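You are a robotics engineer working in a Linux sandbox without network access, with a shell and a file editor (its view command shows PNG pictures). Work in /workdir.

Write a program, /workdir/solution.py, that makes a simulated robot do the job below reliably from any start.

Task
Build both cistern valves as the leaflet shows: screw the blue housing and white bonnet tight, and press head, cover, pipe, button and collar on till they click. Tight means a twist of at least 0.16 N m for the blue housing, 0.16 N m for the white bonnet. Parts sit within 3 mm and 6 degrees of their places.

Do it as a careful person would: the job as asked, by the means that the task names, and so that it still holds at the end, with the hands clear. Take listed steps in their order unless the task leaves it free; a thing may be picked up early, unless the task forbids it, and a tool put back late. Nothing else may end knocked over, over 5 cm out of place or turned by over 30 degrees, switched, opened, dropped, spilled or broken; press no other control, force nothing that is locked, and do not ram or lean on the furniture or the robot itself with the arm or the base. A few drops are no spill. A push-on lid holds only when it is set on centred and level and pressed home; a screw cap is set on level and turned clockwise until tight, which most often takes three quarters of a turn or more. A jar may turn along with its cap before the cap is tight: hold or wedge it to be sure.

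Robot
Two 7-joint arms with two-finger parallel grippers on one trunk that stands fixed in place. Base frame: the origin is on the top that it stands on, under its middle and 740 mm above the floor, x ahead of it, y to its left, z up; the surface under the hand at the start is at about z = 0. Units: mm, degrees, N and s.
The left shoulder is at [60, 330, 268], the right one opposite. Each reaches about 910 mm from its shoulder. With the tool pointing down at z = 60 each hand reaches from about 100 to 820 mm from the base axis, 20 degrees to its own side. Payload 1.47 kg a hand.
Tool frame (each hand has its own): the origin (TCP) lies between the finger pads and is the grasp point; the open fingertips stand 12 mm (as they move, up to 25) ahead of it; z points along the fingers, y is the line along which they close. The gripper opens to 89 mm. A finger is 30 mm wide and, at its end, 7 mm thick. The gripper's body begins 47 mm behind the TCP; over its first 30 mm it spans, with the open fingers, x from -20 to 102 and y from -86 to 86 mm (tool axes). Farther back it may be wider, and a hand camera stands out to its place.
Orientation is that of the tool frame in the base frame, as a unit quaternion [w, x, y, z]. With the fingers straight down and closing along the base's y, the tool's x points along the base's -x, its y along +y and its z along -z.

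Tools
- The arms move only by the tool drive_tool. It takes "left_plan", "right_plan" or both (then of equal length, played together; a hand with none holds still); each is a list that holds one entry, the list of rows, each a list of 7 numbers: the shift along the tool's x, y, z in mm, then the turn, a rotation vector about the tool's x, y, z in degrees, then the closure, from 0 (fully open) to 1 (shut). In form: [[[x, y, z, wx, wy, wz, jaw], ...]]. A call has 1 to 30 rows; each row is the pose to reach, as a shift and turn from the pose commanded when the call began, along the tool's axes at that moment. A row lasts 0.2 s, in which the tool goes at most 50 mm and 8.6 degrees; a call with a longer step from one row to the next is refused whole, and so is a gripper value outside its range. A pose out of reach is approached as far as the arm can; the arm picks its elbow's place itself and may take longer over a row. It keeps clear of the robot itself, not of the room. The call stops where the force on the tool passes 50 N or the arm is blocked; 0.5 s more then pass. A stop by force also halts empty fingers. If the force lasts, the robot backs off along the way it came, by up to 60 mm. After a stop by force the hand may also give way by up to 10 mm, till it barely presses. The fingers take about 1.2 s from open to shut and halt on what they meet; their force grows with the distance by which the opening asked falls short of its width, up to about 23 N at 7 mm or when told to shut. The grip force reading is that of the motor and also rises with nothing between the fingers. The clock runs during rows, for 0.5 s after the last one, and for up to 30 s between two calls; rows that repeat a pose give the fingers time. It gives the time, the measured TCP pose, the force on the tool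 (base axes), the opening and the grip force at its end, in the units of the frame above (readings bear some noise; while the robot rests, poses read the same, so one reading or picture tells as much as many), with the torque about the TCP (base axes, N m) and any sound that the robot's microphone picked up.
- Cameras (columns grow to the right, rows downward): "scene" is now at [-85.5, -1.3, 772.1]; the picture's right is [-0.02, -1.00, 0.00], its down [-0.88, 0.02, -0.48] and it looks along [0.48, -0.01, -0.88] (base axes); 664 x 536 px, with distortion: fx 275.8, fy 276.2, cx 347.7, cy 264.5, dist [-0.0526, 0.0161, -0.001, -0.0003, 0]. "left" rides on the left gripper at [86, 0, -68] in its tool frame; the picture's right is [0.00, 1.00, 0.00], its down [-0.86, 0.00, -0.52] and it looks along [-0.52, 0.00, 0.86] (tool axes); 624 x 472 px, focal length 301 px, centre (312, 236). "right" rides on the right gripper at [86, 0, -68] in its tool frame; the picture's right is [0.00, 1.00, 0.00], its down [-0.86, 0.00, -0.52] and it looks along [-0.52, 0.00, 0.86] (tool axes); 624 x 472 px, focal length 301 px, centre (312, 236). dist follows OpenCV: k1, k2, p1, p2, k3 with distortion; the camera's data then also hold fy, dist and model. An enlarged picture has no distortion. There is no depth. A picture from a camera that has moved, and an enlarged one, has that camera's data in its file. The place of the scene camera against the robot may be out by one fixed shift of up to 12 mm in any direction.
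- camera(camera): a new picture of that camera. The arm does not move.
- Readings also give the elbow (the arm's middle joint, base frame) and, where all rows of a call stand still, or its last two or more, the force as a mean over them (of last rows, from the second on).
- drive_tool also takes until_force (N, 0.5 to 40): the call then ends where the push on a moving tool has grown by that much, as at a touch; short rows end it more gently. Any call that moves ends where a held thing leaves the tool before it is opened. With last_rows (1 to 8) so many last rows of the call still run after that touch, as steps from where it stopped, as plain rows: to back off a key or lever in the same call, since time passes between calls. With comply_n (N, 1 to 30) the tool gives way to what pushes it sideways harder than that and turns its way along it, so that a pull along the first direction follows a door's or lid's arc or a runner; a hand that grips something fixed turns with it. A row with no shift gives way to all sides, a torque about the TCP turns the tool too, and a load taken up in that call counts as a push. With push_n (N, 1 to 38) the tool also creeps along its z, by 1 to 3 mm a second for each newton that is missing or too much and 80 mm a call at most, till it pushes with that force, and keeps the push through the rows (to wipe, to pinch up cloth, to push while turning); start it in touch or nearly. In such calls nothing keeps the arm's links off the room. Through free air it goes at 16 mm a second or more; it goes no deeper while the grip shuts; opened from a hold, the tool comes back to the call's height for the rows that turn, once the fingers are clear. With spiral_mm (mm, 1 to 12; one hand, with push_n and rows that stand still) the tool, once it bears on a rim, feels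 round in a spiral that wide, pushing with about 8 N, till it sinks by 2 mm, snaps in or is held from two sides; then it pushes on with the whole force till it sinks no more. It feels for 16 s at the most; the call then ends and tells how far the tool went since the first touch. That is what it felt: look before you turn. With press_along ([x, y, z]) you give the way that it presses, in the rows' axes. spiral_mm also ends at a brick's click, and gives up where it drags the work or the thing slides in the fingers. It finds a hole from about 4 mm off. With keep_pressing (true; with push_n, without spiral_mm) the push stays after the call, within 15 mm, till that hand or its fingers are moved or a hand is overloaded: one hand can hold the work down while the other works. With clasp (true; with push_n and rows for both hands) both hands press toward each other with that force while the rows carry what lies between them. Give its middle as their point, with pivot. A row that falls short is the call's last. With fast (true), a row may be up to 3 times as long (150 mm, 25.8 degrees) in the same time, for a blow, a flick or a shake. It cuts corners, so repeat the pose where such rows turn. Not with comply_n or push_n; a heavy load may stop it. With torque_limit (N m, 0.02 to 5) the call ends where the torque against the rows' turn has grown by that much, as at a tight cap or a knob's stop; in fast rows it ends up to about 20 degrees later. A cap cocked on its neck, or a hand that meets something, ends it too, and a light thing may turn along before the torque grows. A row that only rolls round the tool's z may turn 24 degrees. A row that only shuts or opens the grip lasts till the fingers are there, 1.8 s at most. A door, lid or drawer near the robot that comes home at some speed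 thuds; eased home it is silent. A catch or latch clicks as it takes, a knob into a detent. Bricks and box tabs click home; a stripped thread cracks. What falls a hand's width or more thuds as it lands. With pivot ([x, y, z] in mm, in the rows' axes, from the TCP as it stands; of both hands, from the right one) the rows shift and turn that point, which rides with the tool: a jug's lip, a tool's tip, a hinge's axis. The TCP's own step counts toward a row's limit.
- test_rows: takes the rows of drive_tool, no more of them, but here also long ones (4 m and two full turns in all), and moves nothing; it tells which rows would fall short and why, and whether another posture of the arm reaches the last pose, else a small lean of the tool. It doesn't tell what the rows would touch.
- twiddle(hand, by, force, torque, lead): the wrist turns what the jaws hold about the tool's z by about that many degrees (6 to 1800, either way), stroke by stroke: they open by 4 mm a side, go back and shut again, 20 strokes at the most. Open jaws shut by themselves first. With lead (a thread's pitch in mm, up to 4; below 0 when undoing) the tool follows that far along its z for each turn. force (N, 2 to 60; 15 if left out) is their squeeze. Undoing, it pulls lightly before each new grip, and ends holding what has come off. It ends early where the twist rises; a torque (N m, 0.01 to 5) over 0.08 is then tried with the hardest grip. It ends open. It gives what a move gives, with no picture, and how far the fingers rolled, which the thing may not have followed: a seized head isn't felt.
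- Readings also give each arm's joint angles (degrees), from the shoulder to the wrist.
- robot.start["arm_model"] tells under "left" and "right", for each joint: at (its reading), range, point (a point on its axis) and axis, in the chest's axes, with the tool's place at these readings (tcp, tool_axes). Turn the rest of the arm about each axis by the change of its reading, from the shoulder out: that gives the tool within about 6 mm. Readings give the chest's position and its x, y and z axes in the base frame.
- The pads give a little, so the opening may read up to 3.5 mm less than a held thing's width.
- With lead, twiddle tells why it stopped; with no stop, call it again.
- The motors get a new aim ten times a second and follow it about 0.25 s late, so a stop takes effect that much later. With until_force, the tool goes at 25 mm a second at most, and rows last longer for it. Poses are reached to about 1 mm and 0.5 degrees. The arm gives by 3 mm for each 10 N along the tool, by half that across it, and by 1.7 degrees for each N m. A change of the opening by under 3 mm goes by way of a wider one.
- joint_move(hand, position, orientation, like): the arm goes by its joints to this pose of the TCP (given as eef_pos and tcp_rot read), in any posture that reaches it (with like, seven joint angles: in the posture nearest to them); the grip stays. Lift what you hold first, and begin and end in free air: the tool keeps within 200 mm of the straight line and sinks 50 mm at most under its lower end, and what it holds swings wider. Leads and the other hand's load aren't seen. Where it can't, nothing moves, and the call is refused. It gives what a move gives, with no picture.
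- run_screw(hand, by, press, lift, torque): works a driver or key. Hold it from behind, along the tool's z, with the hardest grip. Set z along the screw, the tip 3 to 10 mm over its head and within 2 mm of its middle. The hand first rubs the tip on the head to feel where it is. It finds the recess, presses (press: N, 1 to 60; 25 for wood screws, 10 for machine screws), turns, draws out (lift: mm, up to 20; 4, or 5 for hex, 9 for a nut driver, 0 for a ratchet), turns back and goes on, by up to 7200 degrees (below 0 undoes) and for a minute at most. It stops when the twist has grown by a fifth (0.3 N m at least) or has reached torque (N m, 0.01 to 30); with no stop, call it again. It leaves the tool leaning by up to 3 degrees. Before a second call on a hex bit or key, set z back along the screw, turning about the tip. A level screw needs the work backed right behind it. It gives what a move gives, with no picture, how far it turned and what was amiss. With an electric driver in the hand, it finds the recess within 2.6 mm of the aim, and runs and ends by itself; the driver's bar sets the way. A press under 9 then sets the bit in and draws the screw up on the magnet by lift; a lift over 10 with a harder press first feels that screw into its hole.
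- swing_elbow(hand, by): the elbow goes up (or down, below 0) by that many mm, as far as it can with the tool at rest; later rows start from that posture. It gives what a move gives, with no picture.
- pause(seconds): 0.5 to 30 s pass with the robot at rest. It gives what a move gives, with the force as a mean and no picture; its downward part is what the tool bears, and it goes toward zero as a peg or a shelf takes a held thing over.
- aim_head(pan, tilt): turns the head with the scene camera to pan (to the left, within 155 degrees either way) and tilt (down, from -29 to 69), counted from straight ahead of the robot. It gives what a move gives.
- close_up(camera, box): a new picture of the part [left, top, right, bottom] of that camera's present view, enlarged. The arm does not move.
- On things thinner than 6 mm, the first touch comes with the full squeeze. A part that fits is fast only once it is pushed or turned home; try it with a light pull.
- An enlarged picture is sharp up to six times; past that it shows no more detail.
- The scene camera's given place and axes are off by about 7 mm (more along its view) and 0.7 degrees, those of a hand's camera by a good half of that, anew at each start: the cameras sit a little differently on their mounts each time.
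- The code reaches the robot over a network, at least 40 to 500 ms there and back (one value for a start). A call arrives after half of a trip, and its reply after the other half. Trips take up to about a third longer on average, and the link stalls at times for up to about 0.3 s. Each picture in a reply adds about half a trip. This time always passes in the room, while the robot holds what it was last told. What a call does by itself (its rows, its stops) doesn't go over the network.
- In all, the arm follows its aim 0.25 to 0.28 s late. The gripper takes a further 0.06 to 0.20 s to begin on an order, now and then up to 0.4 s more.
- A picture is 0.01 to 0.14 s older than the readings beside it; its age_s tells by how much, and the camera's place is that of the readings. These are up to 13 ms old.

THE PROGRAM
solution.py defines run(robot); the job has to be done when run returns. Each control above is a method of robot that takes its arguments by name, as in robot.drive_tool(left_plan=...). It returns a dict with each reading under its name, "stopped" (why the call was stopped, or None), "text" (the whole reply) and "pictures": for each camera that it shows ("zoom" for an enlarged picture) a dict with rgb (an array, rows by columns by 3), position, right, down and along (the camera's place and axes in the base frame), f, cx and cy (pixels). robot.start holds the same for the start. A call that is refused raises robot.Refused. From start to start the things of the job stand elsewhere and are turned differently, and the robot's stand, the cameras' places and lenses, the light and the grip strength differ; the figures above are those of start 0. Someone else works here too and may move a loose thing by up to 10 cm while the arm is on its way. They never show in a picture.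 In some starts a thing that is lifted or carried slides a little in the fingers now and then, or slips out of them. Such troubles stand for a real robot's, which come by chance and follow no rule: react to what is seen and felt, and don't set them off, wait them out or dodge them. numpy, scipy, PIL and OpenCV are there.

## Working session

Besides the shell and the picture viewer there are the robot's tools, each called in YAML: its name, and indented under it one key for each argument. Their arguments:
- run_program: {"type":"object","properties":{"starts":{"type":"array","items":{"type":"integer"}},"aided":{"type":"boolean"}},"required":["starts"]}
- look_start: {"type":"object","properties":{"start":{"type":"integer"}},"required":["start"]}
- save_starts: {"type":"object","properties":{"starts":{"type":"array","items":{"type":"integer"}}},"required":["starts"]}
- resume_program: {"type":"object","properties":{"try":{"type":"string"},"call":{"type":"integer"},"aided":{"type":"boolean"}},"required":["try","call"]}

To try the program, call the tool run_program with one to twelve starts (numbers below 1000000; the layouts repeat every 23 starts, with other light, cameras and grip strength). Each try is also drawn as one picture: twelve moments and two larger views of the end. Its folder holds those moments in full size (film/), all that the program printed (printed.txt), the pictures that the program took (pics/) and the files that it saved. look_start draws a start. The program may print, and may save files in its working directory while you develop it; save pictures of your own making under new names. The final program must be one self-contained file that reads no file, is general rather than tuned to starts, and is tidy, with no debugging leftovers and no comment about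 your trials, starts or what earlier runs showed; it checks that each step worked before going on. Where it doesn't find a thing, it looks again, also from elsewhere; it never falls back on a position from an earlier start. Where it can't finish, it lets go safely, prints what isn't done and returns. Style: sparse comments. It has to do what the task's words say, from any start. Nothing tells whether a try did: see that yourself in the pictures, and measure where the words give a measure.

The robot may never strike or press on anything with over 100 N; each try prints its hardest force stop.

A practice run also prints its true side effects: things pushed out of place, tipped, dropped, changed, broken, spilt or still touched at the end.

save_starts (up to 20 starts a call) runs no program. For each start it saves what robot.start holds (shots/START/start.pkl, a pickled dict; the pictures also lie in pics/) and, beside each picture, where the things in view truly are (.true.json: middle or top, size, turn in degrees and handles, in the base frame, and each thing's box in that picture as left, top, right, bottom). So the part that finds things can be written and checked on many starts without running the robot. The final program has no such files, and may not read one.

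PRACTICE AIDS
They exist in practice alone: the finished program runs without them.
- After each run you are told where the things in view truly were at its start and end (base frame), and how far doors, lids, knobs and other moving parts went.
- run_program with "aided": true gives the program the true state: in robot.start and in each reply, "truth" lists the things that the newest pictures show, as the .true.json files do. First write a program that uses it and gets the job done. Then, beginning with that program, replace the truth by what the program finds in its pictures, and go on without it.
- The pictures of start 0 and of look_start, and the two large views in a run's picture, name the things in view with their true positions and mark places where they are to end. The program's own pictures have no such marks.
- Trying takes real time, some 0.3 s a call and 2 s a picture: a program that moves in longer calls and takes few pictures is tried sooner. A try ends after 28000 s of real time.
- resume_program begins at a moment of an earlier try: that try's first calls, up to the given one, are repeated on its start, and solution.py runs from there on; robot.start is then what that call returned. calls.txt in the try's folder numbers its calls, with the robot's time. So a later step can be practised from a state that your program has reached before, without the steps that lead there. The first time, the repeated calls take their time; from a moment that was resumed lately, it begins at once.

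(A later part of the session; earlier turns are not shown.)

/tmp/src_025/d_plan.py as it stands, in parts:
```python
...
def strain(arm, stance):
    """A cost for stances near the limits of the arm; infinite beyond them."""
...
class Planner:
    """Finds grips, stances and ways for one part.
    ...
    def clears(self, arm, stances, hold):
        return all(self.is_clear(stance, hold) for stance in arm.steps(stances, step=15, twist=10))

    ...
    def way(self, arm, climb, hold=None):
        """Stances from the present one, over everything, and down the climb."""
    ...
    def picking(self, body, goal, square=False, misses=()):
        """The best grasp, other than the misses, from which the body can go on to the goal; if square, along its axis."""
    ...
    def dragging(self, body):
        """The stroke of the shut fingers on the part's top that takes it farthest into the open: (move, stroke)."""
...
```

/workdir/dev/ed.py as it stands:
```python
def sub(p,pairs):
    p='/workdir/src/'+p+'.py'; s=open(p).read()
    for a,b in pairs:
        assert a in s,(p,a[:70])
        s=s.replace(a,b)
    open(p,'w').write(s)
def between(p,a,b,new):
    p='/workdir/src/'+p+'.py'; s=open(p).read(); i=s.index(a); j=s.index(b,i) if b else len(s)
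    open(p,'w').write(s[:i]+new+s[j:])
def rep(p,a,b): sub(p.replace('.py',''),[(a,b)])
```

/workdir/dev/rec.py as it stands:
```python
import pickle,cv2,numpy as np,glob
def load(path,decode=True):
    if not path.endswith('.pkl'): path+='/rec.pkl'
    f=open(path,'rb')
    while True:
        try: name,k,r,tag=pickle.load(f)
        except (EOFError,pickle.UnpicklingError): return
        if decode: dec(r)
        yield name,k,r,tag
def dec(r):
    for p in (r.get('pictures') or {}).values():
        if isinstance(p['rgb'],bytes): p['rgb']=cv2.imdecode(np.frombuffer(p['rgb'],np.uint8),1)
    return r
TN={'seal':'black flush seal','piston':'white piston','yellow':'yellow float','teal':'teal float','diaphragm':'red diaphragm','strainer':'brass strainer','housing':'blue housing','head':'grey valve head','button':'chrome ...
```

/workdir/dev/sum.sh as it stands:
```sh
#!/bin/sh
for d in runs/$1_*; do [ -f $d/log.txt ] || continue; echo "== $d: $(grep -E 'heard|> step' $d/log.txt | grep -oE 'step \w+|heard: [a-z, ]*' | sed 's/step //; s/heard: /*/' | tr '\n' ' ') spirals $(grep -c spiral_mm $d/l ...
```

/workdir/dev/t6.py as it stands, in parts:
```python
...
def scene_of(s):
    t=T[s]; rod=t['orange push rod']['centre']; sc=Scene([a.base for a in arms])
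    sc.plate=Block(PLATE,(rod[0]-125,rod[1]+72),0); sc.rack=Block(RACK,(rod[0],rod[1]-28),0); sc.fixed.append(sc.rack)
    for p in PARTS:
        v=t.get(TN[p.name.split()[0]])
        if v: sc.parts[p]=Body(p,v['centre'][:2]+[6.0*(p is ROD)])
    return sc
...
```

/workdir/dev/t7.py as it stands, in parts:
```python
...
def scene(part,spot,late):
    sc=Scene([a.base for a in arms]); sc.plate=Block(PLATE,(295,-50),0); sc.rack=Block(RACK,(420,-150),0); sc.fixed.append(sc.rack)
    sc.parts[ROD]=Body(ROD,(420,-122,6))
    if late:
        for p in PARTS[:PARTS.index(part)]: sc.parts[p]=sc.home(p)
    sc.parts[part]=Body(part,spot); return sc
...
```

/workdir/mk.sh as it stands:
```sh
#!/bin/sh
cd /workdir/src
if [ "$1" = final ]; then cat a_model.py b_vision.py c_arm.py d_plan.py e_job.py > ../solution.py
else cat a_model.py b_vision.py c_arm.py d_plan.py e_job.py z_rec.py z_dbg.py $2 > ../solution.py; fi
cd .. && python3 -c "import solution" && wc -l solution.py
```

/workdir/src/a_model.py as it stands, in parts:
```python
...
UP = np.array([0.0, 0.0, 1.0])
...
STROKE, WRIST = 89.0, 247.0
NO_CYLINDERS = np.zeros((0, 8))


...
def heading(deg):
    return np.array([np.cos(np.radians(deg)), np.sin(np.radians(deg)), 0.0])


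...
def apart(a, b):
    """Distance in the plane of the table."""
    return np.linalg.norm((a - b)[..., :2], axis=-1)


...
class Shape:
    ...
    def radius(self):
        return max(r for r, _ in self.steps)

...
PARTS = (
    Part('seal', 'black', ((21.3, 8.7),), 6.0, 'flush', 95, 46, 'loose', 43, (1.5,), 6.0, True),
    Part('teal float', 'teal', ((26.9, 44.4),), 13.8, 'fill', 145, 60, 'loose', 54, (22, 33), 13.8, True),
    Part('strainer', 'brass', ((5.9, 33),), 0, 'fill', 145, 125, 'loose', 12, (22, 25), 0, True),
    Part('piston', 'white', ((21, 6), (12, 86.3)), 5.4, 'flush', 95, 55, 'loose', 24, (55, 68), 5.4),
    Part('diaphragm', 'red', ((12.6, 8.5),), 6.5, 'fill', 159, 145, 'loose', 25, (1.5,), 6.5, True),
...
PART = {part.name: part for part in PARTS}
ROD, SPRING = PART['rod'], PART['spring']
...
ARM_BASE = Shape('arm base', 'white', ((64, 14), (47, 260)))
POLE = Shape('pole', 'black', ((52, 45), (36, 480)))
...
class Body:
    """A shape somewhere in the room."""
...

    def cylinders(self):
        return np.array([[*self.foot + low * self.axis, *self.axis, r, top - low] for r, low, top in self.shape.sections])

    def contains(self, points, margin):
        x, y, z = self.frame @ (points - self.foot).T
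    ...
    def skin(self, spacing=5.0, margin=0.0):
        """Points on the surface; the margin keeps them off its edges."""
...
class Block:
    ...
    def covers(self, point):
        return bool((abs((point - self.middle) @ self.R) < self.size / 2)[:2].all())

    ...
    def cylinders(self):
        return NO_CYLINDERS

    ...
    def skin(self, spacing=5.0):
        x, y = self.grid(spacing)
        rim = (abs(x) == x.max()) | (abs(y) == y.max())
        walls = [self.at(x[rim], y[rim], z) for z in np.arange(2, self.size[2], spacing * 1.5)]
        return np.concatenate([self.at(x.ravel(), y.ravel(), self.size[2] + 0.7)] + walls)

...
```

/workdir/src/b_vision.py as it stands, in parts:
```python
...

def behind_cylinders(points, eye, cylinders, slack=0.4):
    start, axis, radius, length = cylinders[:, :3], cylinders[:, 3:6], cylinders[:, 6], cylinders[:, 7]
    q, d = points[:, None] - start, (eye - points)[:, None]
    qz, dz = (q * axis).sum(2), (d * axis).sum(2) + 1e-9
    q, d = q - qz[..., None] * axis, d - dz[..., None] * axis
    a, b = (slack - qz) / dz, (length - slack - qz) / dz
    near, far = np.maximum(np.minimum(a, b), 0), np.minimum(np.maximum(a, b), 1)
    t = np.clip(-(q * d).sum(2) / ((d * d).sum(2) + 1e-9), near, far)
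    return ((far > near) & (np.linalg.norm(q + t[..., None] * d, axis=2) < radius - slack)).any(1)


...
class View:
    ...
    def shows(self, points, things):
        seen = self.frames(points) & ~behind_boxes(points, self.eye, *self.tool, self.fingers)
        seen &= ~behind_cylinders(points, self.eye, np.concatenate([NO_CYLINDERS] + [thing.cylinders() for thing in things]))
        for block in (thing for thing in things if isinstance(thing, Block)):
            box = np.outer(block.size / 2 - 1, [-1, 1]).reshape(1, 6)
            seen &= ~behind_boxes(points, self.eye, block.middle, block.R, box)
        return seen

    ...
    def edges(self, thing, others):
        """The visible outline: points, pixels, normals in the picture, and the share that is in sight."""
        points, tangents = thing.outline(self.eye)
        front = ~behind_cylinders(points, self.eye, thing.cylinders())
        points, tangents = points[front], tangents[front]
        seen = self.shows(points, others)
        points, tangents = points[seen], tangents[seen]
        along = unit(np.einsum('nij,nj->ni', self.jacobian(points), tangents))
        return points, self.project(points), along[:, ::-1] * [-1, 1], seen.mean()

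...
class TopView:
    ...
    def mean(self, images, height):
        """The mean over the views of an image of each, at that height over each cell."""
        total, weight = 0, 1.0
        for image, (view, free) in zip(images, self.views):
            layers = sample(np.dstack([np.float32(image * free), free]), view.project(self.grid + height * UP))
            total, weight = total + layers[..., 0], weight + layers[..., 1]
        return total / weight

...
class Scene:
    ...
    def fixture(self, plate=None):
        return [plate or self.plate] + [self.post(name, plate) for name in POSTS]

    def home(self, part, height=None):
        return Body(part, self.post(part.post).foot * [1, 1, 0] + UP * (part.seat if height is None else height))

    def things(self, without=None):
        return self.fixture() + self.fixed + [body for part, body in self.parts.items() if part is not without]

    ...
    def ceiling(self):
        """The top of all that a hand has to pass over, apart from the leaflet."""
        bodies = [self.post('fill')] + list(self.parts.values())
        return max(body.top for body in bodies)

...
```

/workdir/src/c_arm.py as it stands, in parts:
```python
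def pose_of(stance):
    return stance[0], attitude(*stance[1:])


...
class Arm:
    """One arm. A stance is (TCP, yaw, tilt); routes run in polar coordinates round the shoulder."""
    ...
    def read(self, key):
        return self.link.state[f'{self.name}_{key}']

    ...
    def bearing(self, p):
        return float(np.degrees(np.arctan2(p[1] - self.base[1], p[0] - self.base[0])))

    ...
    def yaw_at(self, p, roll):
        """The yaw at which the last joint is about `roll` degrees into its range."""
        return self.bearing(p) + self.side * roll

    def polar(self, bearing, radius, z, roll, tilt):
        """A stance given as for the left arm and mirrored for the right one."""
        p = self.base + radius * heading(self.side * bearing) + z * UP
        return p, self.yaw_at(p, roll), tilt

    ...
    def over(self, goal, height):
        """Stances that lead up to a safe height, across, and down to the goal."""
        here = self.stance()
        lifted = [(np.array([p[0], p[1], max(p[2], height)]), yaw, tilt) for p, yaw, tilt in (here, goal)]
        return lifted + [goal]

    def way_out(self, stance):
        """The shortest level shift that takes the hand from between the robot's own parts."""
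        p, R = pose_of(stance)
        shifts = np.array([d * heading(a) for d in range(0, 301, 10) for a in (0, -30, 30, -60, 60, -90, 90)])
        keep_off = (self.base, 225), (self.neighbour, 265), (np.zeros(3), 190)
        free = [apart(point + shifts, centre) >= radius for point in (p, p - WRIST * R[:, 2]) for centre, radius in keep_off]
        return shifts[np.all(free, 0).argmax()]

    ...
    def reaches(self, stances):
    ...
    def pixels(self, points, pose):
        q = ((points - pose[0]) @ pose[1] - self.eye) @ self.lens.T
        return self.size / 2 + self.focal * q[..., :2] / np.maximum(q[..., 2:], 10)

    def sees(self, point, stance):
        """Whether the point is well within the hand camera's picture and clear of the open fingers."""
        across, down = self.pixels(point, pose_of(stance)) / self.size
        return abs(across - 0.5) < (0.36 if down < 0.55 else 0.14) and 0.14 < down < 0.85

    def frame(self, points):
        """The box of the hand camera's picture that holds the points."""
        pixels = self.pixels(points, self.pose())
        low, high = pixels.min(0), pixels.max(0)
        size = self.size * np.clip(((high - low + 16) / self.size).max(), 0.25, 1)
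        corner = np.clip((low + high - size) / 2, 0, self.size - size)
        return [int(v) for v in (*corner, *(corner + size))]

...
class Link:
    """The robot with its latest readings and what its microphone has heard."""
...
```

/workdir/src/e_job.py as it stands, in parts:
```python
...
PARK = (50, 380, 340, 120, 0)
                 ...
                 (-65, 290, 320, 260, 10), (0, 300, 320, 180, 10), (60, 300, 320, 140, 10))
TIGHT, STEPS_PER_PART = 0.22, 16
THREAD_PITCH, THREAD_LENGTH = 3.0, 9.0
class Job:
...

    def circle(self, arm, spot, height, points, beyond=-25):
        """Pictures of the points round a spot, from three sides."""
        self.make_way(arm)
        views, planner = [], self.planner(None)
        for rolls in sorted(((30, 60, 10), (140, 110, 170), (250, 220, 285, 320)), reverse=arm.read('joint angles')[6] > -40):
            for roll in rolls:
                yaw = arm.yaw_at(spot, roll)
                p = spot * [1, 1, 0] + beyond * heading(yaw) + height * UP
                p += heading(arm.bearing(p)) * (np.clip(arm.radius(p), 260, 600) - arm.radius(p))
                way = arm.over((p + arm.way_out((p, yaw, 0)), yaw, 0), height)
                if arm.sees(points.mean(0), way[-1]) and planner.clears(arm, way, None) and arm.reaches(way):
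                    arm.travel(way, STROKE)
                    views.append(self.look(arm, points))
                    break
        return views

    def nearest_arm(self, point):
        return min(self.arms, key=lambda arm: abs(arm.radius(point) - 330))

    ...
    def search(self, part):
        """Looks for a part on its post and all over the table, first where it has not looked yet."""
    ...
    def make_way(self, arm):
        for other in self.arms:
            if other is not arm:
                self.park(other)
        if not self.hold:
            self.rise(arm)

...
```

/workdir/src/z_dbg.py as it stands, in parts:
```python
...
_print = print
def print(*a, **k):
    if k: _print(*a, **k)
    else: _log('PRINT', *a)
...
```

```bash
cd /workdir; dev/sum.sh 028; cat runs/028_start58/log.txt | grep -v -E 'survey|lowered|circle|= standing' | cut -c1-260 | head -70
```

```text
== runs/028_start47: seal teal teal teal strainer piston diaphragm yellow bonnet housing cover *snap head *snap  pipe *snap rod spring button *snap collar *snap   spirals 2 circles 3
  97  154.4 PRINT Setback: the teal float is not where it was
== runs/028_start49: seal teal strainer piston diaphragm yellow bonnet housing housing housing cover *snap  head *snap pipe *snap rod spring button *snap collar *snap  spirals 2 circles 3
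 250  432.0 PRINT Setback: stopped in row 7 (left hand): the held thing left the tool; the commanded pose is now the measured one
 357  670.9   # drive_tool left hand out of reach, approached as far as the arm can: row 1 (row 1: joint 2, 4 at its end (1 is at the shoulder); short by 5.0 mm and 1.0 degrees)
== runs/028_start53: seal teal strainer piston diaphragm yellow bonnet housing cover *snap head *snap  pipe *snap  rod spring button *snap collar collar collar *snap  spirals 3 circles 3
 419  725.1 PRINT Setback: the collar is not where it was
== runs/028_start55: seal teal strainer piston piston piston diaphragm yellow bonnet housing cover *snap head *snap  pipe *snap  rod spring button *snap collar *snap  spirals 3 circles 3
 158  247.4 PRINT Setback: stopped in row 12 (left hand): the held thing left the tool; the commanded pose is now the measured one
== runs/028_start56: seal teal strainer piston diaphragm yellow bonnet housing cover *snap head *snap pipe *snap  rod spring button *snap collar *snap   spirals 1 circles 2
== runs/028_start58: seal seal seal seal  spirals 0 circles 37
  72  124.3 PRINT Setback: the seal is not where it was
 233  384.6 PRINT Setback: the seal was not found
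 400  648.6 PRINT Setback: the seal was not found
 584  950.8 PRINT Setback: the seal was not found
 586  959.2 PRINT Not done: seal, teal float, strainer, piston, diaphragm, yellow float, bonnet, housing, cover, head, pipe, rod, spring, button, collar
== runs/028_start62: seal teal strainer piston diaphragm yellow bonnet bonnet housing cover *snap  head *snap pipe *snap rod spring button *snap collar *snap  spirals 0 circles 3
 217  292.5   # drive_tool right hand out of reach, approached as far as the arm can: row 1 (row 1: the arm would meet the robot's body; short by 11.0 mm and 0.0 degrees)
 218  293.3   # drive_tool right hand out of reach, approached as far as the arm can: row 1 (row 1: the arm would meet the robot's body; short by 14.0 mm and 0.0 degrees)
 218  293.3 PRINT Setback: the hand did not reach the bonnet
== runs/028_start63: seal teal strainer piston diaphragm yellow bonnet housing cover *snap head *snap  pipe *snap rod spring button *snap collar *snap   spirals 2 circles 2
== runs/028_start65: seal teal strainer piston diaphragm yellow bonnet bonnet housing cover *snap head *snap  pipe *snap  rod spring button *snap collar *snap  spirals 5 circles 3
== runs/028_start69: seal teal strainer piston diaphragm yellow bonnet housing housing cover *snap head *snap pipe *snap  rod spring button *snap collar *snap  spirals 1 circles 3
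== runs/028_start71: seal seal seal teal strainer piston diaphragm yellow bonnet housing cover *snap  head *snap pipe *snap rod spring button *snap collar *snap   spirals 2 circles 3
  71  123.0 PRINT Setback: the seal is not where it was
== runs/028_start78: seal teal strainer piston diaphragm yellow yellow yellow bonnet bonnet housing cover *snap  head *snap pipe *snap  rod *pop head *snap spring button *snap collar *snap   spirals 3 circles 4
 242  319.7 PRINT Setback: stopped in row 13 (left hand): the held thing left the tool; the commanded pose is now the measured one
 322  430.9   # swing_elbow right hand out of reach, approached as far as the arm can: row 1
 325  432.3   # drive_tool right hand out of reach, approached as far as the arm can: row 1 (row 1: the arm would meet the robot's body; short by 18.0 mm and 0.0 degrees)
 326  433.1   # drive_tool right hand out of reach, approached as far as the arm can: row 1 (row 1: the arm would meet the robot's body; short by 24.0 mm and 0.0 degrees)
 327  434.0   # drive_tool right hand out of reach, approached as far as the arm can: row 1 (row 1: the arm would meet the robot's body; short by 25.0 mm and 0.0 degrees)
 327  434.0 PRINT Setback: the hand did not reach the bonnet
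  22   31.9  = straighten -> None  (7s)
  41   53.7 = find_fixture [12] -> True  
  62   87.8 = calibrate [18] -> None [2.71, 0.85, -2.34, 0.06, -0.52, -0.31] [0.76, -1.24, -4.54, -0.15, 0.27, 0.13][295.6, 50.5, 14.6]-0.05 
  62   87.8 = calibrate [18] -> None [2.83, 0.94, -2.15, 0.04, -0.49, -0.3] [0.48, -1.3, -4.23, -0.14, 0.22, 0.13][295.6, 50.5, 14.6]-0.05 (22s)
  64   87.8  = placing <hold left [0.0, 0.0, 47.1] 0.0> post -> <move <hold left [0.0, 0.0, 47.1] 0.0> ([295.5, 5.5, 172.1] 59.95 0.00) open 28 c2> refusals 0 
  64   87.8 = picking <strainer [272.7, -99.1, 0.0] lean 0.0> post -> <move <hold left [0.0, 0.0, 47.1] 0.0> ([272.7, -99.1, 47.1] 89.95 0.00) open 28 c2> refusals 0 (20s)
  66   87.8  = placing <hold left [0.0, 0.0, 27.3] 0.0> post -> <move <hold left [0.0, 0.0, 27.3] 0.0> ([295.5, 5.5, 196.3] 59.95 0.00) open 54 c2> refusals 0 
  66   87.8 = picking <cover [321.0, -129.0, 0.0] lean 0.0> post -> <move <hold left [0.0, 0.0, 27.3] 0.0> ([321.0, -129.0, 27.3] 49.95 0.00) open 54 c2> refusals 0 (7s)
  66   87.8 > step seal
  68   87.8   = placing <hold left [10.4, 0.0, 27.2] -22.0> post -> <move <hold left [10.4, 0.0, 27.2] -22.0> ([295.2, 110.2, 75.1] 39.95 -22.00) open 59 c2> refusals 0 
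  68   87.8  = picking <seal [204.3, 331.0, 0.0] lean 0.0> post -> <move <hold left [10.4, 0.0, 27.2] -22.0> ([204.9, 330.9, 29.1] 169.95 -22.00) open 59 c4> refusals 0 
  68   87.8  > pick <move <hold left [10.4, 0.0, 27.2] -22.0> ([204.9, 330.9, 29.1] 169.95 -22.00) open 59 c4> .
  72  124.3   = confirm <seal [204.3, 331.0, 0.0] lean 0.0> -> None  ag(0.02 0.05 1.00) TRUE [128.0, 350.0] z[0.0, 9.0] tilt 0 
  72  124.3  ! pick the seal is not where it was
  72  124.3 ! step the seal is not where it was
  72  124.3 PRINT Setback: the seal is not where it was
  72  124.3 > recover
  74  127.2 > step seal
  74  127.2  > search seal
 113  176.5   = find_on_post seal [12] -> False  TRUE [115.0, 353.0] z[0.0, 9.0] tilt 0 (4s)
 113  176.5   = candidates seal [12] -> [6]  TRUE [115.0, 353.0] z[0.0, 9.0] tilt 0([127.0, 359.0, 5.0] [-140.0, 350.0, 50.0] [352.0, 56.0, 50.0] [199.0, -289.0, 35.0]) (15s)
 113  176.5   > examine seal [127.0, 359.0, 5.0]
 117  189.8   < examine -> False None TRUE [115.0, 353.0] z[0.0, 9.0] tilt 0 (9s)
 117  189.8   > examine seal [-140.0, 350.0, 50.0]
 127  210.1   < examine -> False None TRUE [115.0, 353.0] z[0.0, 9.0] tilt 0 (25s)
 127  210.1   > examine seal [352.0, 56.0, 50.0]
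 137  231.2   < examine -> False None TRUE [115.0, 353.0] z[0.0, 9.0] tilt 0 (22s)
 137  231.2   > examine seal [199.0, -289.0, 35.0]
 154  270.8   < examine -> False None TRUE [115.0, 353.0] z[0.0, 9.0] tilt 0 (33s)
 177  299.9    = straighten -> None  
 198  322.9   = find_on_post seal [14] -> False  TRUE [115.0, 353.0] z[0.0, 9.0] tilt 0 
 198  322.9   = candidates seal [14] -> [6]  TRUE [115.0, 353.0] z[0.0, 9.0] tilt 0([127.0, 359.0, 5.0] [643.0, -700.0, 35.0] [634.0, -643.0, 50.0] [439.0, -673.0, 20.0]) (6s)
 198  322.9   > examine seal [643.0, -700.0, 35.0]
 207  340.1   < examine -> False None TRUE [115.0, 353.0] z[0.0, 9.0] tilt 0 (14s)
 207  340.1   > examine seal [634.0, -643.0, 50.0]
 216  353.1   < examine -> False None TRUE [115.0, 353.0] z[0.0, 9.0] tilt 0 (11s)
 216  353.1   > examine seal [439.0, -673.0, 20.0]
 225  365.0   < examine -> False None TRUE [115.0, 353.0] z[0.0, 9.0] tilt 0 (12s)
 225  365.0   > examine seal [724.0, -676.0, 5.0]
 233  384.6   < examine -> False None TRUE [115.0, 353.0] z[0.0, 9.0] tilt 0 (14s)
 233  384.6  ! search the seal was not found
 233  384.6 ! step the seal was not found
 233  384.6 PRINT Setback: the seal was not found
 233  384.6 > recover
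 233  384.6 > step seal
 233  384.6  > search seal
 272  434.0   = find_on_post seal [12] -> False  TRUE [115.0, 353.0] z[0.0, 9.0] tilt 0 
 272  434.0   = candidates seal [12] -> [6]  TRUE [115.0, 353.0] z[0.0, 9.0] tilt 0([127.0, 359.0, 5.0] [-140.0, 347.0, 50.0] [169.0, -34.0, 20.0] [190.0, -307.0, 35.0]) 
 272  434.0   > examine seal [169.0, -34.0, 20.0]
 293  473.2   < examine -> False None TRUE [115.0, 353.0] z[0.0, 9.0] tilt 0 (28s)
 293  473.2   > examine seal [190.0, -307.0, 35.0]
 309  509.8   < examine -> False None TRUE [115.0, 353.0] z[0.0, 9.0] tilt 0 (23s)
 309  509.8   > examine seal [337.0, 326.0, 35.0]
 318  524.8   < examine -> False None TRUE [115.0, 353.0] z[0.0, 9.0] tilt 0 (12s)
 318  524.8   > examine seal [127.0, 359.0, 5.0]
 320  534.7     = straighten -> None  
 323  541.0   < examine -> False None TRUE [115.0, 353.0] z[0.0, 9.0] tilt 0 (8s)
 347  571.3    = straighten -> None  
 368  594.2   = find_on_post seal [14] -> False  TRUE [115.0, 353.0] z[0.0, 9.0] tilt 0 
 368  594.2   = candidates seal [14] -> [6]  TRUE [115.0, 353.0] z[0.0, 9.0] tilt 0([127.0, 359.0, 5.0] [142.0, 323.0, 50.0] [637.0, -670.0, 35.0] [439.0, -673.0, 20.0]) 
 368  594.2   > examine seal [142.0, 323.0, 50.0]
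 370  601.8     = straighten -> None  
 373  608.2   < examine -> False None TRUE [115.0, 353.0] z[0.0, 9.0] tilt 0 (9s)
 373  608.2   > examine seal [637.0, -670.0, 35.0]
 382  624.2   < examine -> False None TRUE [115.0, 353.0] z[0.0, 9.0] tilt 0 (13s)
 382  624.2   > examine seal [364.0, -667.0, 5.0]
 391  636.9   < examine -> False None TRUE [115.0, 353.0] z[0.0, 9.0] tilt 0 (12s)
 391  636.9   > examine seal [439.0, -673.0, 20.0]
 400  648.6   < examine -> False None TRUE [115.0, 353.0] z[0.0, 9.0] tilt 0 (12s)
 400  648.6  ! search the seal was not found
```

```bash
cd /workdir; cat dev/pic.py | head -30; grep -n -E 'camera|close_up' runs/028_start58/calls.txt | awk '$1+0>=70 && $1+0<=125' | cut -d: -f2 | tr '\n' ';'; python3 dev/pic.py 3 0.8 028_start58:71,72,116
```

```text
"""pic.py cols scale run:call ... -> /tmp/m.png"""
import sys; sys.path.insert(0,'/workdir/dev')
from rec import *; from mont import mont
ims=[];lab=[]
for a in sys.argv[3:]:
    run,ids=a.split(':'); ids=[int(x) for x in ids.split(',')]; got={}
    for i,(name,k,r,tag) in enumerate(load('/workdir/runs/'+run,False)):
        if r.get('pictures'):
            for w in ids:
                if i<=w: got[w]=(i,r)
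        if i>max(ids): break
    for w in ids:
        i,r=got[w]; dec(r); ims.append(list(r['pictures'].values())[0]['rgb']); lab.append(f'{run} {i}')
mont(ims,int(sys.argv[1]),scale=float(sys.argv[2]),labels=lab)
71 124.5 s camera;72 124.8 s close_up;78 134.1 s camera;81 137.1 s camera;84 139.8 s camera;87 143.4 s camera;90 146.7 s camera;93 149.9 s camera;98 159.5 s camera;101 162.5 s camera;104 165.3 s camera;107 168.7 s camera;110 172.7 s camera;113 176.6 s camera;117 189.9 s close_up;121 201.2 s close_up;124 207.0 s close_up;
```

View /tmp/m.png

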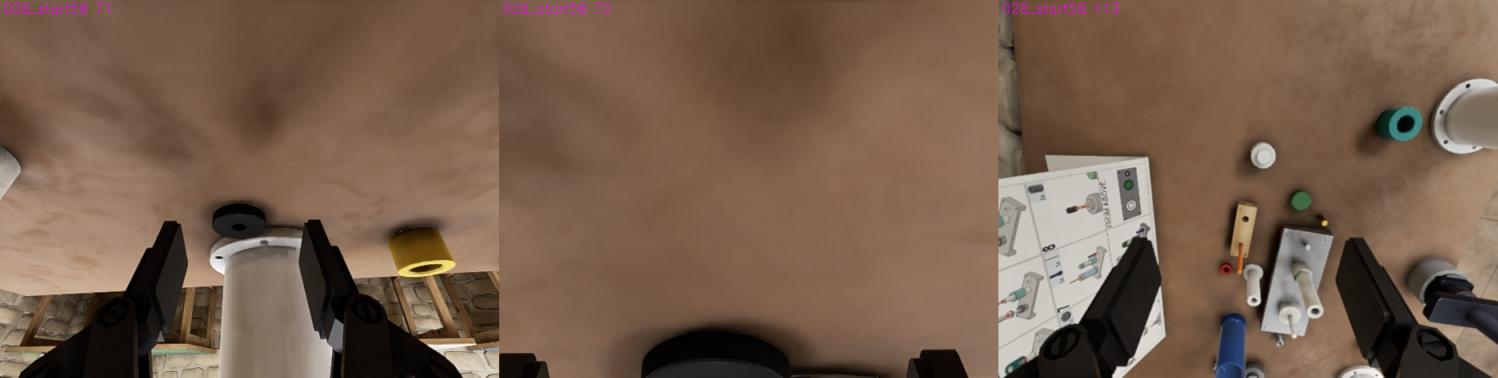

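View /workdir/runs/028_start58/film.png

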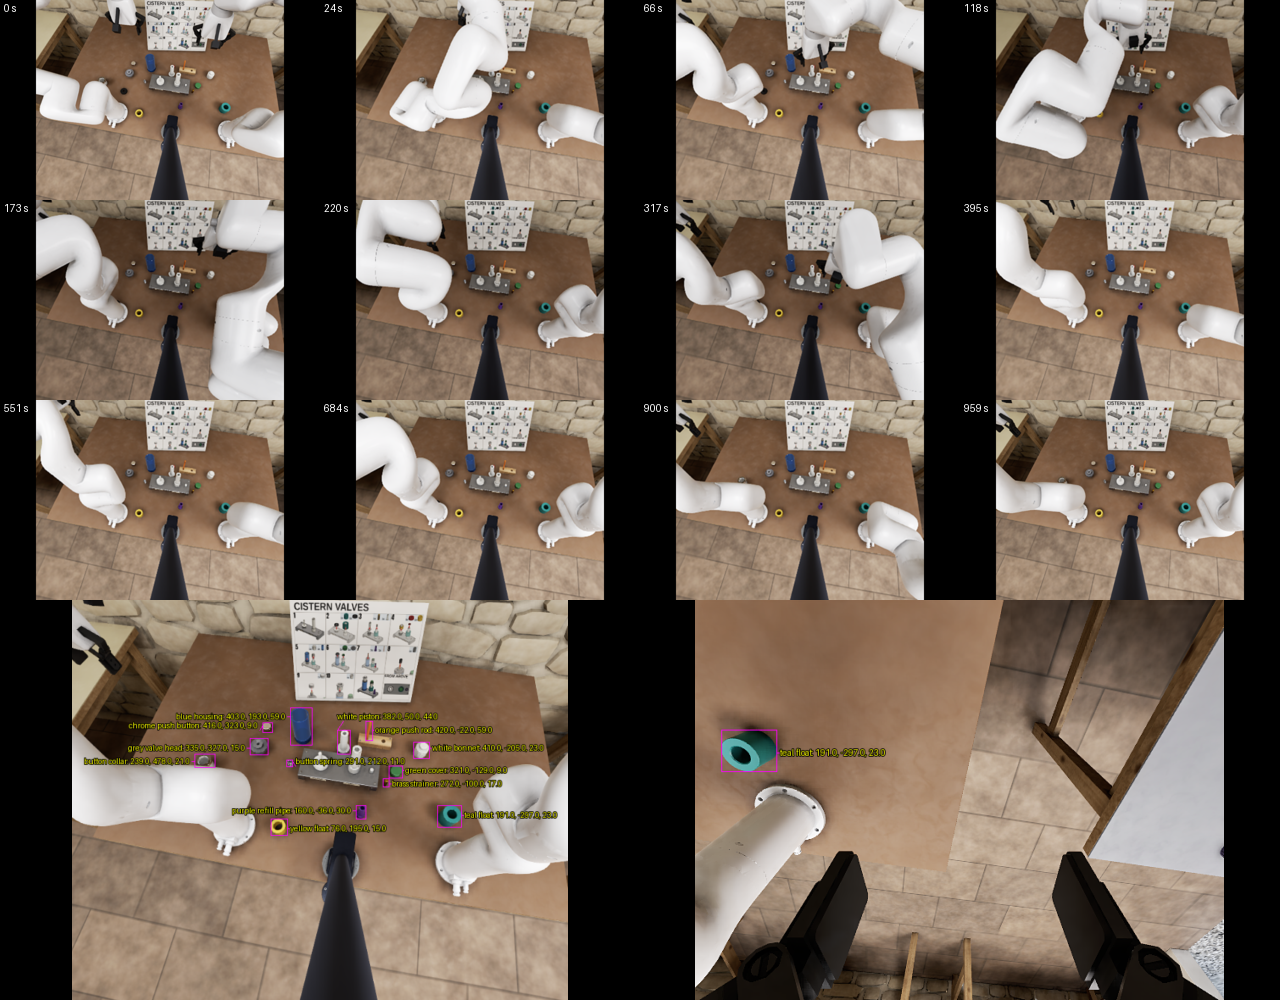

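```bash
cd /workdir; python3 dev/pic.py 3 0.8 028_start58:117,323,373,78,90,93; awk '$1>=113 && $1<=118' runs/028_start58/log.txt | cut -c1-250;  awk '$1>=318 && $1<=324' runs/028_start58/log.txt | cut -c1-250
```

```text
 113  176.5   < survey -> [12]  (40s)
 113  176.5   = find_on_post seal [12] -> False  TRUE [115.0, 353.0] z[0.0, 9.0] tilt 0 (4s)
 113  176.5    = standing seal [12] -> ()  TRUE [115.0, 353.0] z[0.0, 9.0] tilt 0 (8s)
 113  176.5   = candidates seal [12] -> [6]  TRUE [115.0, 353.0] z[0.0, 9.0] tilt 0([127.0, 359.0, 5.0] [-140.0, 350.0, 50.0] [352.0, 56.0, 50.0] [199.0, -289.0, 35.0]) (15s)
 113  176.5   > examine seal [127.0, 359.0, 5.0]
 113  176.5    > circle left [127.0, 359.0, 5.0] 194.40 arr
 114  183.3    < circle -> ()  (3s)
 114  183.3    > circle right [127.0, 359.0, 5.0] 194.40 arr
 117  189.8    < circle -> (.)  (5s)
 117  189.8   < examine -> False None TRUE [115.0, 353.0] z[0.0, 9.0] tilt 0 (9s)
 117  189.8   > examine seal [-140.0, 350.0, 50.0]
 117  189.8    > circle left [-140.0, 350.0, 50.0] 194.40 arr
 318  524.8    < circle -> (. . .)  (9s)
 318  524.8   < examine -> False None TRUE [115.0, 353.0] z[0.0, 9.0] tilt 0 (12s)
 318  524.8   > examine seal [127.0, 359.0, 5.0]
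 318  524.8    > circle left [127.0, 359.0, 5.0] 194.40 arr
 318  524.8    < circle -> ()  
 318  524.8    > circle right [127.0, 359.0, 5.0] 194.40 arr
 320  534.7     = straighten -> None  
 323  541.0    < circle -> (.)  (8s)
 323  541.0   < examine -> False None TRUE [115.0, 353.0] z[0.0, 9.0] tilt 0 (8s)
 323  541.0   > survey [7]
```

View /tmp/m.png

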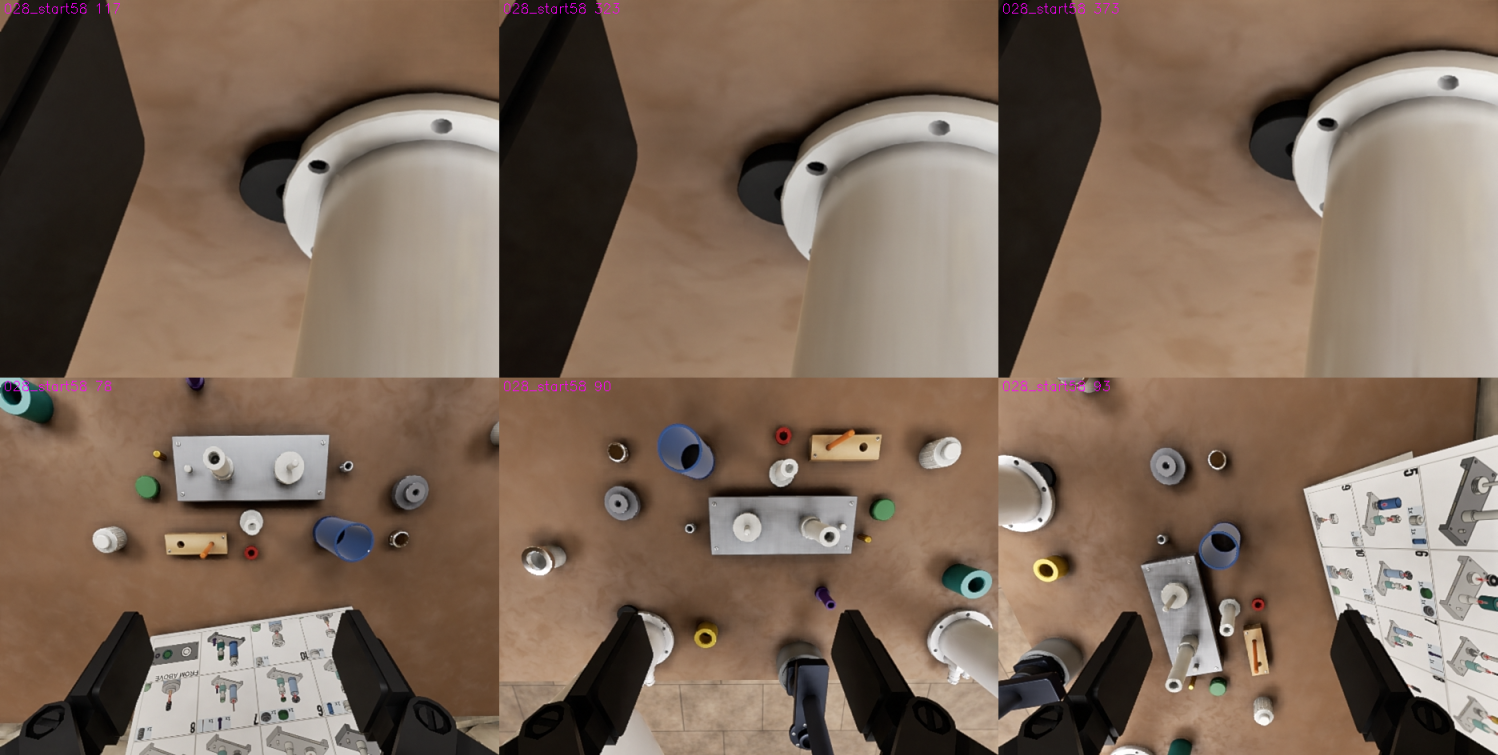

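```bash
cd /workdir; cat > dev/moves.py <<'E'
import sys,glob,pickle,numpy as np,re
for d in sorted(glob.glob('/workdir/runs/0*_start*')):
    try: L=open(d+'/log.txt').read()
    except: continue
    if not re.search('not where it was|has shifted|have been moved',L): continue
    f=open(d+'/rec.pkl','rb'); hist={}; i=0
    while True:
        try: name,k,r,_=pickle.load(f)
        except Exception: break
        for t in r.get('truth') or []: hist.setdefault(t['name'],[]).append((i,r.get('time_s'),np.array(t['centre'][:2],float),t['foot_top_z'][0],t['tilt']))
        i+=1
    for n,h in hist.items():
        p0=h[0][2]; low=[x for x in h]
        k=0
        while k+1<len(h) and h[k+1][3]<2 and h[k+1][4]<3: k+=1
        if np.linalg.norm(h[k][2]-p0)>8:
            j=next(j for j in range(k+1) if np.linalg.norm(h[j][2]-p0)>3)
            print(d[-11:],n,p0,'->',h[k][2],'by',(h[k][2]-p0),round(np.linalg.norm(h[k][2]-p0)),'t',h[j-1][1],h[j][1])
E
python3 dev/moves.py; cat dev/t6.py | head -50
```

```text
/018_start2 black flush seal [157. -79.] -> [107. -45.] by [-50.  34.] 60 t None 111.0
/019_start6 teal float [208. -70.] -> [147.  -2.] by [-61.  68.] 91 t None 141.3
020_start13 chrome push button [295. 520.] -> [295. 542.] by [ 0. 22.] 22 t None 2155.3
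020_start13 button collar [427. 443.] -> [443. 450.] by [16.  7.] 17 t 2201.8 2206.2
020_start13 white bonnet [  90. -145.] -> [  90. -225.] by [  0. -80.] 80 t 1946.6 1949.7
020_start15 button collar [470. 380.] -> [520. 386.] by [50.  6.] 50 t None 2076.7
/020_start9 button collar [271. 472.] -> [185. 517.] by [-86.  45.] 97 t None 289.1
021_start16 black flush seal [403. 110.] -> [341. 136.] by [-62.  26.] 67 t None 118.3
021_start16 button spring [519. -86.] -> [449. -59.] by [-70.  27.] 75 t None 1331.5
021_start30 white bonnet [ 385. -287.] -> [ 341. -252.] by [-44.  35.] 56 t None 220.8
023_start28 yellow float [217.  63.] -> [173. 111.] by [-44.  48.] 65 t None 260.2
026_start55 button collar [271. 472.] -> [279. 464.] by [ 8. -8.] 11 t None 1067.1
026_start60 teal float [ 137. -137.] -> [  77. -158.] by [-60. -21.] 64 t None 145.4
028_start47 teal float [501. 233.] -> [488. 285.] by [-13.  52.] 54 t None 154.4
028_start53 button collar [289. 115.] -> [367. 155.] by [78. 40.] 88 t None 725.1
028_start58 black flush seal [204. 330.] -> [115. 353.] by [-89.  23.] 92 t None 124.3
028_start71 black flush seal [157. -79.] -> [160. -11.] by [ 3. 68.] 68 t None None
import sys,pickle,time
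sys.path.insert(0,'/workdir/dev')
from rec import load,TN
for f in ('a_model','b_vision','c_arm','d_plan','e_job'): exec(open(f'/workdir/src/{f}.py').read())
exec(open('/workdir/src/z_dbg.py').read().split('_TN =')[0])
class Fake:
    Refused=KeyError
    def __init__(s,start): s.start=start
    def test_rows(s,**k): return {'text':'every row is in reach'}
link=Link(Fake(next(load('/workdir/runs/014_start3'))[2])); arms=[Arm(link,n) for n in SIDE]
T=pickle.load(open('/workdir/dev/truth.pkl','rb'))
def scene_of(s):
    t=T[s]; rod=t['orange push rod']['centre']; sc=Scene([a.base for a in arms])
    sc.plate=Block(PLATE,(rod[0]-125,rod[1]+72),0); sc.rack=Block(RACK,(rod[0],rod[1]-28),0); sc.fixed.append(sc.rack)
    for p in PARTS:
        v=t.get(TN[p.name.split()[0]])
        if v: sc.parts[p]=Body(p,v['centre'][:2]+[6.0*(p is ROD)])
    return sc
if __name__=='__main__':
  for s in map(int,sys.argv[1:]):
    sc=scene_of(s)
    for p in PARTS:
        if p in sc.parts:
            t=time.time(); pl=Planner(sc,arms,p,lambda a:0); m=pl.picking(sc.parts[p],'post'); t=time.time()-t
            g=m and min(hand_gaps(pl.cloud,pose_of(m.stance),(p.width,m.opening)))
            if not m or g<4 or t>6 or abs(m.hold.lean)>25: print(s,p.name,_fmt(m),g and round(g,1),round(t,1),flush=True)
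        sc.parts[p]=sc.home(p)
```

```bash
cd /workdir; cat > dev/t13.py <<'E'
exec(open('/workdir/dev/t6.py').read().split("if __name__")[0])
rng=np.random.default_rng(0); D=[]
for s in range(20):
    sc=scene_of(s)
    for p in PARTS:
        if p in sc.parts and p is not ROD:
            b=sc.parts[p]; cloud=np.concatenate([t.skin(8.) for t in sc.things(p) if not (isinstance(t,Body) and t.shape in (ARM_BASE,POLE))])
            n=0
            for _ in range(300):
                q=b.foot+rng.uniform(50,100)*heading(rng.uniform(0,360))
                if apart(cloud,q).min()>p.radius+15 and not sc.plate.covers(q):
                    D.append((s,PARTS.index(p),min(apart(q,a.base) for a in arms)-p.radius,apart(q,0*q)-p.radius,q[0],q[1])); n+=1
                    if n==30: break
        sc.parts[p]=sc.home(p)
D=np.array(D)
for t in (47,64,80,95,110,130): print(t,'base',(D[:,2]<t).mean().round(4),'pole',(D[:,3]<t-12).mean().round(4))
print('x<0',(D[:,4]<0).mean(),'x>560',(D[:,4]>560).mean(),'|y|>600',(abs(D[:,5])>600).mean())
E
python3 dev/t13.py
```

```text
47 base 0.0102 pole 0.0031
64 base 0.0218 pole 0.0076
80 base 0.0358 pole 0.0139
95 base 0.0468 pole 0.023
110 base 0.0636 pole 0.0352
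130 base 0.0896 pole 0.0583
x<0 0.00725777186403774 x>560 0.019837909761703156 |y|>600 0.007620660457239628
```

```bash
cd /workdir; cat > dev/t14.py <<'E'
"""view coverage of examine"""
exec(open('/workdir/dev/t6.py').read().split("if __name__")[0])
import types
job=Job.__new__(Job); job.arms=arms; job.hold=None; job.link=link
sc=scene_of(12); sc.parts={p:sc.home(p) for p in PARTS[:8]}; job.scene=sc
job.make_way=lambda a:0
for a in arms:
    a.cur=a.polar(*PARK)
    a.stance=types.MethodType(lambda s:s.cur,a)
    def travel(s,way,w=None): s.cur=way[-1]
    a.travel=types.MethodType(travel,a)
    a.reaches=types.MethodType(lambda s,way: strain(s,way[-1])<np.inf,a)
def look(arm,points):
    p,R=pose_of(arm.cur); return p+R@arm.eye
job.look=look
cyl=np.concatenate([t.cylinders() for t in sc.fixed+sc.fixture()])
print('     ',''.join(f'{abs(y)//100%10 if y%100==0 else " "}' for y in range(700,-1,-20)))
for x in range(400,-101,-20):
    row=''
    for y in range(700,-1,-20):
        q=np.array([x,y,10.])
        if min(apart(q,a.base) for a in arms)<70 or apart(q,0*q)<58: row+='#'; continue
        region=q+45*np.r_[np.eye(3),-np.eye(3)]; n=0
        for a in arms:
            a.cur=a.polar(*PARK)
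            n+=sum(not behind_cylinders(q[None],e,cyl)[0] for e in job.circle(a,q,sc.ceiling()+50,region,beyond=50))
        row+='.' if n>2 else str(n)
    print(f'{x:5d}',row,flush=True)
E
time python3 dev/t14.py
```

```text
      7    6    5    4    3    2    1    0
  400 ....................................
  380 ....................................
  360 ....................................
  340 ....................................
  320 ....................................
  300 .............................00...20
  280 .............................00....2
  260 ....................................
  240 ....................................
  220 ....................................
  200 ....................................
  180 ....................................
  160 ....................................
  140 ...........2........................
  120 ..........22222..####...............
  100 ..........22222.######..............
   80 ...............1######..............
   60 ...............0######..............
   40 ..........2...20######...........###
   20 ..........2.2222######2..........###
    0 ..........2222221####1222........###
  -20 ...........22222112211112........###
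  -40 ...........22221121000000..2.....###
  -60 ............222111000000012221110000
  -80 .............21111000001111110000210
 -100 ..............1110001111111111121110
real	1m37.793s
user	1m37.864s
sys	0m0.056s
```

```bash
cd /workdir; cat > /tmp/e.py <<'E'
import sys; sys.path.insert(0,'/workdir/dev')
from ed import *
between('e_job', '    def circle(', '    def nearest_arm', '''    def circle(self, arm, spot, height, points, beyond=-25):
        """Pictures of the points round a spot from three sides: from over it or, failing that, from farther off."""
        self.make_way(arm)
        views, planner = [], self.planner(None)
        for rolls, far_rolls in sorted(CIRCLE, reverse=arm.read('joint angles')[6] > -40):
            for roll, ahead in [*product(rolls, [beyond]), *product(far_rolls, (-110, -200))]:
                yaw = arm.yaw_at(spot, roll)
                p = spot * [1, 1, 0] + ahead * heading(yaw) + height * UP
                p += heading(arm.bearing(p)) * (np.clip(arm.radius(p), 260, 600) - arm.radius(p))
                p += arm.way_out((p, yaw, 0))
                way = arm.over((p, yaw, 0), height)
                if arm.sees(points.mean(0), way[-1]) and planner.clears(arm, way, None) and arm.reaches(way):
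                    arm.travel(way, STROKE)
                    views.append(self.look(arm, points))
                    break
        return views

''')
rep('e_job','TIGHT, STEPS_PER_PART','''# Rolls for each of three sides, close by and from afar.
CIRCLE = (((30, 60, 10), (120, 90, 60, 30)), ((140, 110, 170), (180, 155, 205)), ((250, 220, 285, 320), (240, 270, 300, 330)))
TIGHT, STEPS_PER_PART''')
E
python3 /tmp/e.py; sed -i 's/range(400,-101,-20)/range(200,-101,-20)/' dev/t14.py; python3 dev/t14.py
```

```text
      7    6    5    4    3    2    1    0
  200 ....................................
  180 ....................................
  160 ....................................
  140 ....................................
  120 .................####...............
  100 ................######..............
   80 ................######..............
   60 ................######..............
   40 ................######...........###
   20 ................######...........###
    0 .................####............###
  -20 .................................###
  -40 .................................###
  -60 ....................................
  -80 ....................................
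 -100 ....................................
```

```bash
cd /workdir; nproc; cat > /tmp/e.py <<'E'
import sys; sys.path.insert(0,'/workdir/dev')
from ed import *
rep('e_job','''                p += arm.way_out((p, yaw, 0))
                way = arm.over((p, yaw, 0), height)
                if arm.sees(points.mean(0), way[-1]) and planner''','''                way = arm.over((p + arm.way_out((p, yaw, 0)), yaw, 0), height)
                if arm.sees(points.mean(0), way[-1], self.scene.fixed) and planner''')
between('c_arm','    def sees(','    def frame(','''    def sees(self, point, stance, things):
        """Whether the point is well within the hand camera's picture, clear of the open fingers and of the things."""
        p, R = pose_of(stance)
        across, down = self.pixels(point, (p, R)) / self.size
        framed = abs(across - 0.5) < (0.36 if down < 0.55 else 0.14) and 0.14 < down < 0.85
        return framed and not behind_cylinders(point[None], p + R @ self.eye, cylinders_of(things))[0]

''')
rep('b_vision','''np.concatenate([NO_CYLINDERS] + [thing.cylinders() for thing in things]))''','''cylinders_of(things))''')
rep('b_vision','''def behind_cylinders(''','''def cylinders_of(things):
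    return np.concatenate([np.zeros((0, 8))] + [thing.cylinders() for thing in things if isinstance(thing, Body)])


def behind_cylinders(''')
rep('b_vision','behind_cylinders(points, self.eye, thing.cylinders())','behind_cylinders(points, self.eye, cylinders_of([thing]))')
rep('a_model','''    def cylinders(self):
        return NO_CYLINDERS

''','')
rep('a_model','''NO_CYLINDERS = np.zeros((0, 8))
''','')
E
python3 /tmp/e.py; grep -n NO_CYL src/*.py; sed -i 's/cyl=np.concatenate.*/cyl=cylinders_of(sc.fixed+sc.fixture())/' dev/t14.py
cat > dev/t15.py <<'E'
"""pick coverage near the base"""
exec(open('/workdir/dev/t6.py').read().split("if __name__")[0])
from multiprocessing import Pool
def one(a):
    name,gap,b,c=a; p=PART[name]; sc=scene_of(12); sc.parts={q:sc.home(q) for q in PARTS[:PARTS.index(p)]}
    q=(arms[0].base+(64+gap+p.radius)*heading(b)) if c=='base' else (52+gap+p.radius)*heading(b)
    sc.parts[p]=Body(p,q); pl=Planner(sc,arms,p,lambda a:0)
    for goal in ('post','stand'):
        if m:=pl.picking(sc.parts[p],goal): return f'{goal[0]}{m.hold.arm.name[0].upper()}{m.hold.lean:+3.0f}'
    return ' drag' if pl.dragging(sc.parts[p]) else '  -  '
if __name__=='__main__':
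  with Pool(4) as P:
    for c,B in (('base',(-135,-90,-45,0,45,90,135)),('pole',(0,45,90,135))):
      for name in ('seal','teal float','collar','button'):
        for gap in (2,12,25,45):
            print(c,name[:6].ljust(6),f'{gap:2d}',' '.join(P.map(one,[(name,gap,b,c) for b in B])),flush=True)
E
time timeout 560 python3 dev/t15.py
```

```text
2
base seal    2 pL-31 pL-22 pL-31 pL-31 pL-31 pL-31 pL-31
base seal   12 pL-31 pL-31 pL-31 pL-31 pL-31 pL-31 pL-31
base seal   25 pL-31 pL-31 pL-31 pL-31 pL-31 pL-31 pL-31
base seal   45 pL-22 pL-12 pL-22 pL-22 pL-22 pL-22 pL-22
base teal f  2 pL-31 pL-31 pL-31 pL-31 pL-31 pL-31 pL-31
base teal f 12 pL-31 pL-31 pL-31 pL-31 pL-31 pL-31 pL-31
base teal f 25 pL-31 pL-31 pL-31 pL-31 pL-31 pL-31 pL-31
base teal f 45 pL-22 pL-31 pL-22 pL-22 pL-22 pL-22 pL-22
base collar  2 pL-31 pL-31 pL-31 pL-31 pL-31 pL-31 pL-31
base collar 12 pL-31 pL-31 pL-31 pL-31 pL-31 pL-31 pL-31
base collar 25 pL-31 pL-31 pL-31 pL-31 pL-31 pL-31 pL-31
base collar 45 pL-12 pL-12 pL-12 pL-12 pL-12 pL-12 pL-12
base button  2 pL-31 pL-22 pL-31 pL-31 pL-31 pL-31 pL-31
base button 12 pL-31 pL-31 pL-31 pL-31 pL-31 pL-31 pL-31
base button 25 pL-31 pL-31 pL-31 pL-31 pL-31 pL-31 pL-31
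base button 45 pL-31 pL-22 pL-31 pL-31 pL-31 pL-31 pL-31
pole seal    2 pL-12 pL-12 pL-12 pL-12
pole seal   12 pL-12 pL-12 pL-12 pL-12
pole seal   25 pR +0 pL +0 pL +0 pL +0
pole seal   45 pR +0 pL +0 pL +0 pL +0
pole teal f  2 pR-12 pL-12 pL-12 pL-12
pole teal f 12 pR-12 pL-12 pL-12 pL-12
pole teal f 25 pL+12 pL+12 pL +0 pL +0
pole teal f 45 pL +0 pL +0 pL +0 pL +0
pole collar  2 pL-12 pL-12 pL-12 pL-12
pole collar 12 pL-12 pL-12 pL-12 pL-12
pole collar 25 pR +0 pL +0 pL +0 pL +0
pole collar 45 pR +0 pL +0 pL +0 pL +0
pole button  2 pL-22 pL-12 pL-12 pL-22
pole button 12 pL-12 pL-12 pL-12 pL-12
pole button 25 pL-12 pL+12 pL-12 pL-12
pole button 45 pR +0 pL +0 pL +0 pL +0
real	1m37.334s
user	3m2.551s
sys	0m0.232s
```

```bash
cd /workdir; cat > src/x_probe.py <<'E'


def run(robot):
    link = Link(robot); arm, other = Arm(link, 'left'), Arm(link, 'right')
    other.travel(other.over(other.polar(*PARK), 300))
    arm.travel(arm.over(arm.polar(*PARK), 300), 59)
    for b in (0, 50, 100, -50, -90):
        for tilt, roll in ((-31, 180), (-22, 180), (-12, 180), (-31, 150), (-31, 210), (0, 180), (22, 15)):
            out = []
            for r in (190, 160, 140, 120, 105, 90, 80):
                top, mid, low = (arm.polar(b, rr, z, roll, tilt) for rr, z in ((260, 230), (260, 80), (r, 70)))
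                way = arm.over(top, 300) + [mid, low, arm.polar(b, r, 28, roll, tilt)]
                if not arm.reaches(way):
                    out.append(link.last.split('(')[1][:90] if '(' in link.last else link.last[:90]); break
                out.append(r)
            _print(b, tilt, roll, out[-2:])
_c = Link.call
def _c3(self, control, **k):
    r = _c(self, control, **k); self.last = r['text'].split('\n')[0]; return r
Link.call = _c3
E
./mk.sh dev x_probe.py
```

```text
2032 solution.py
```

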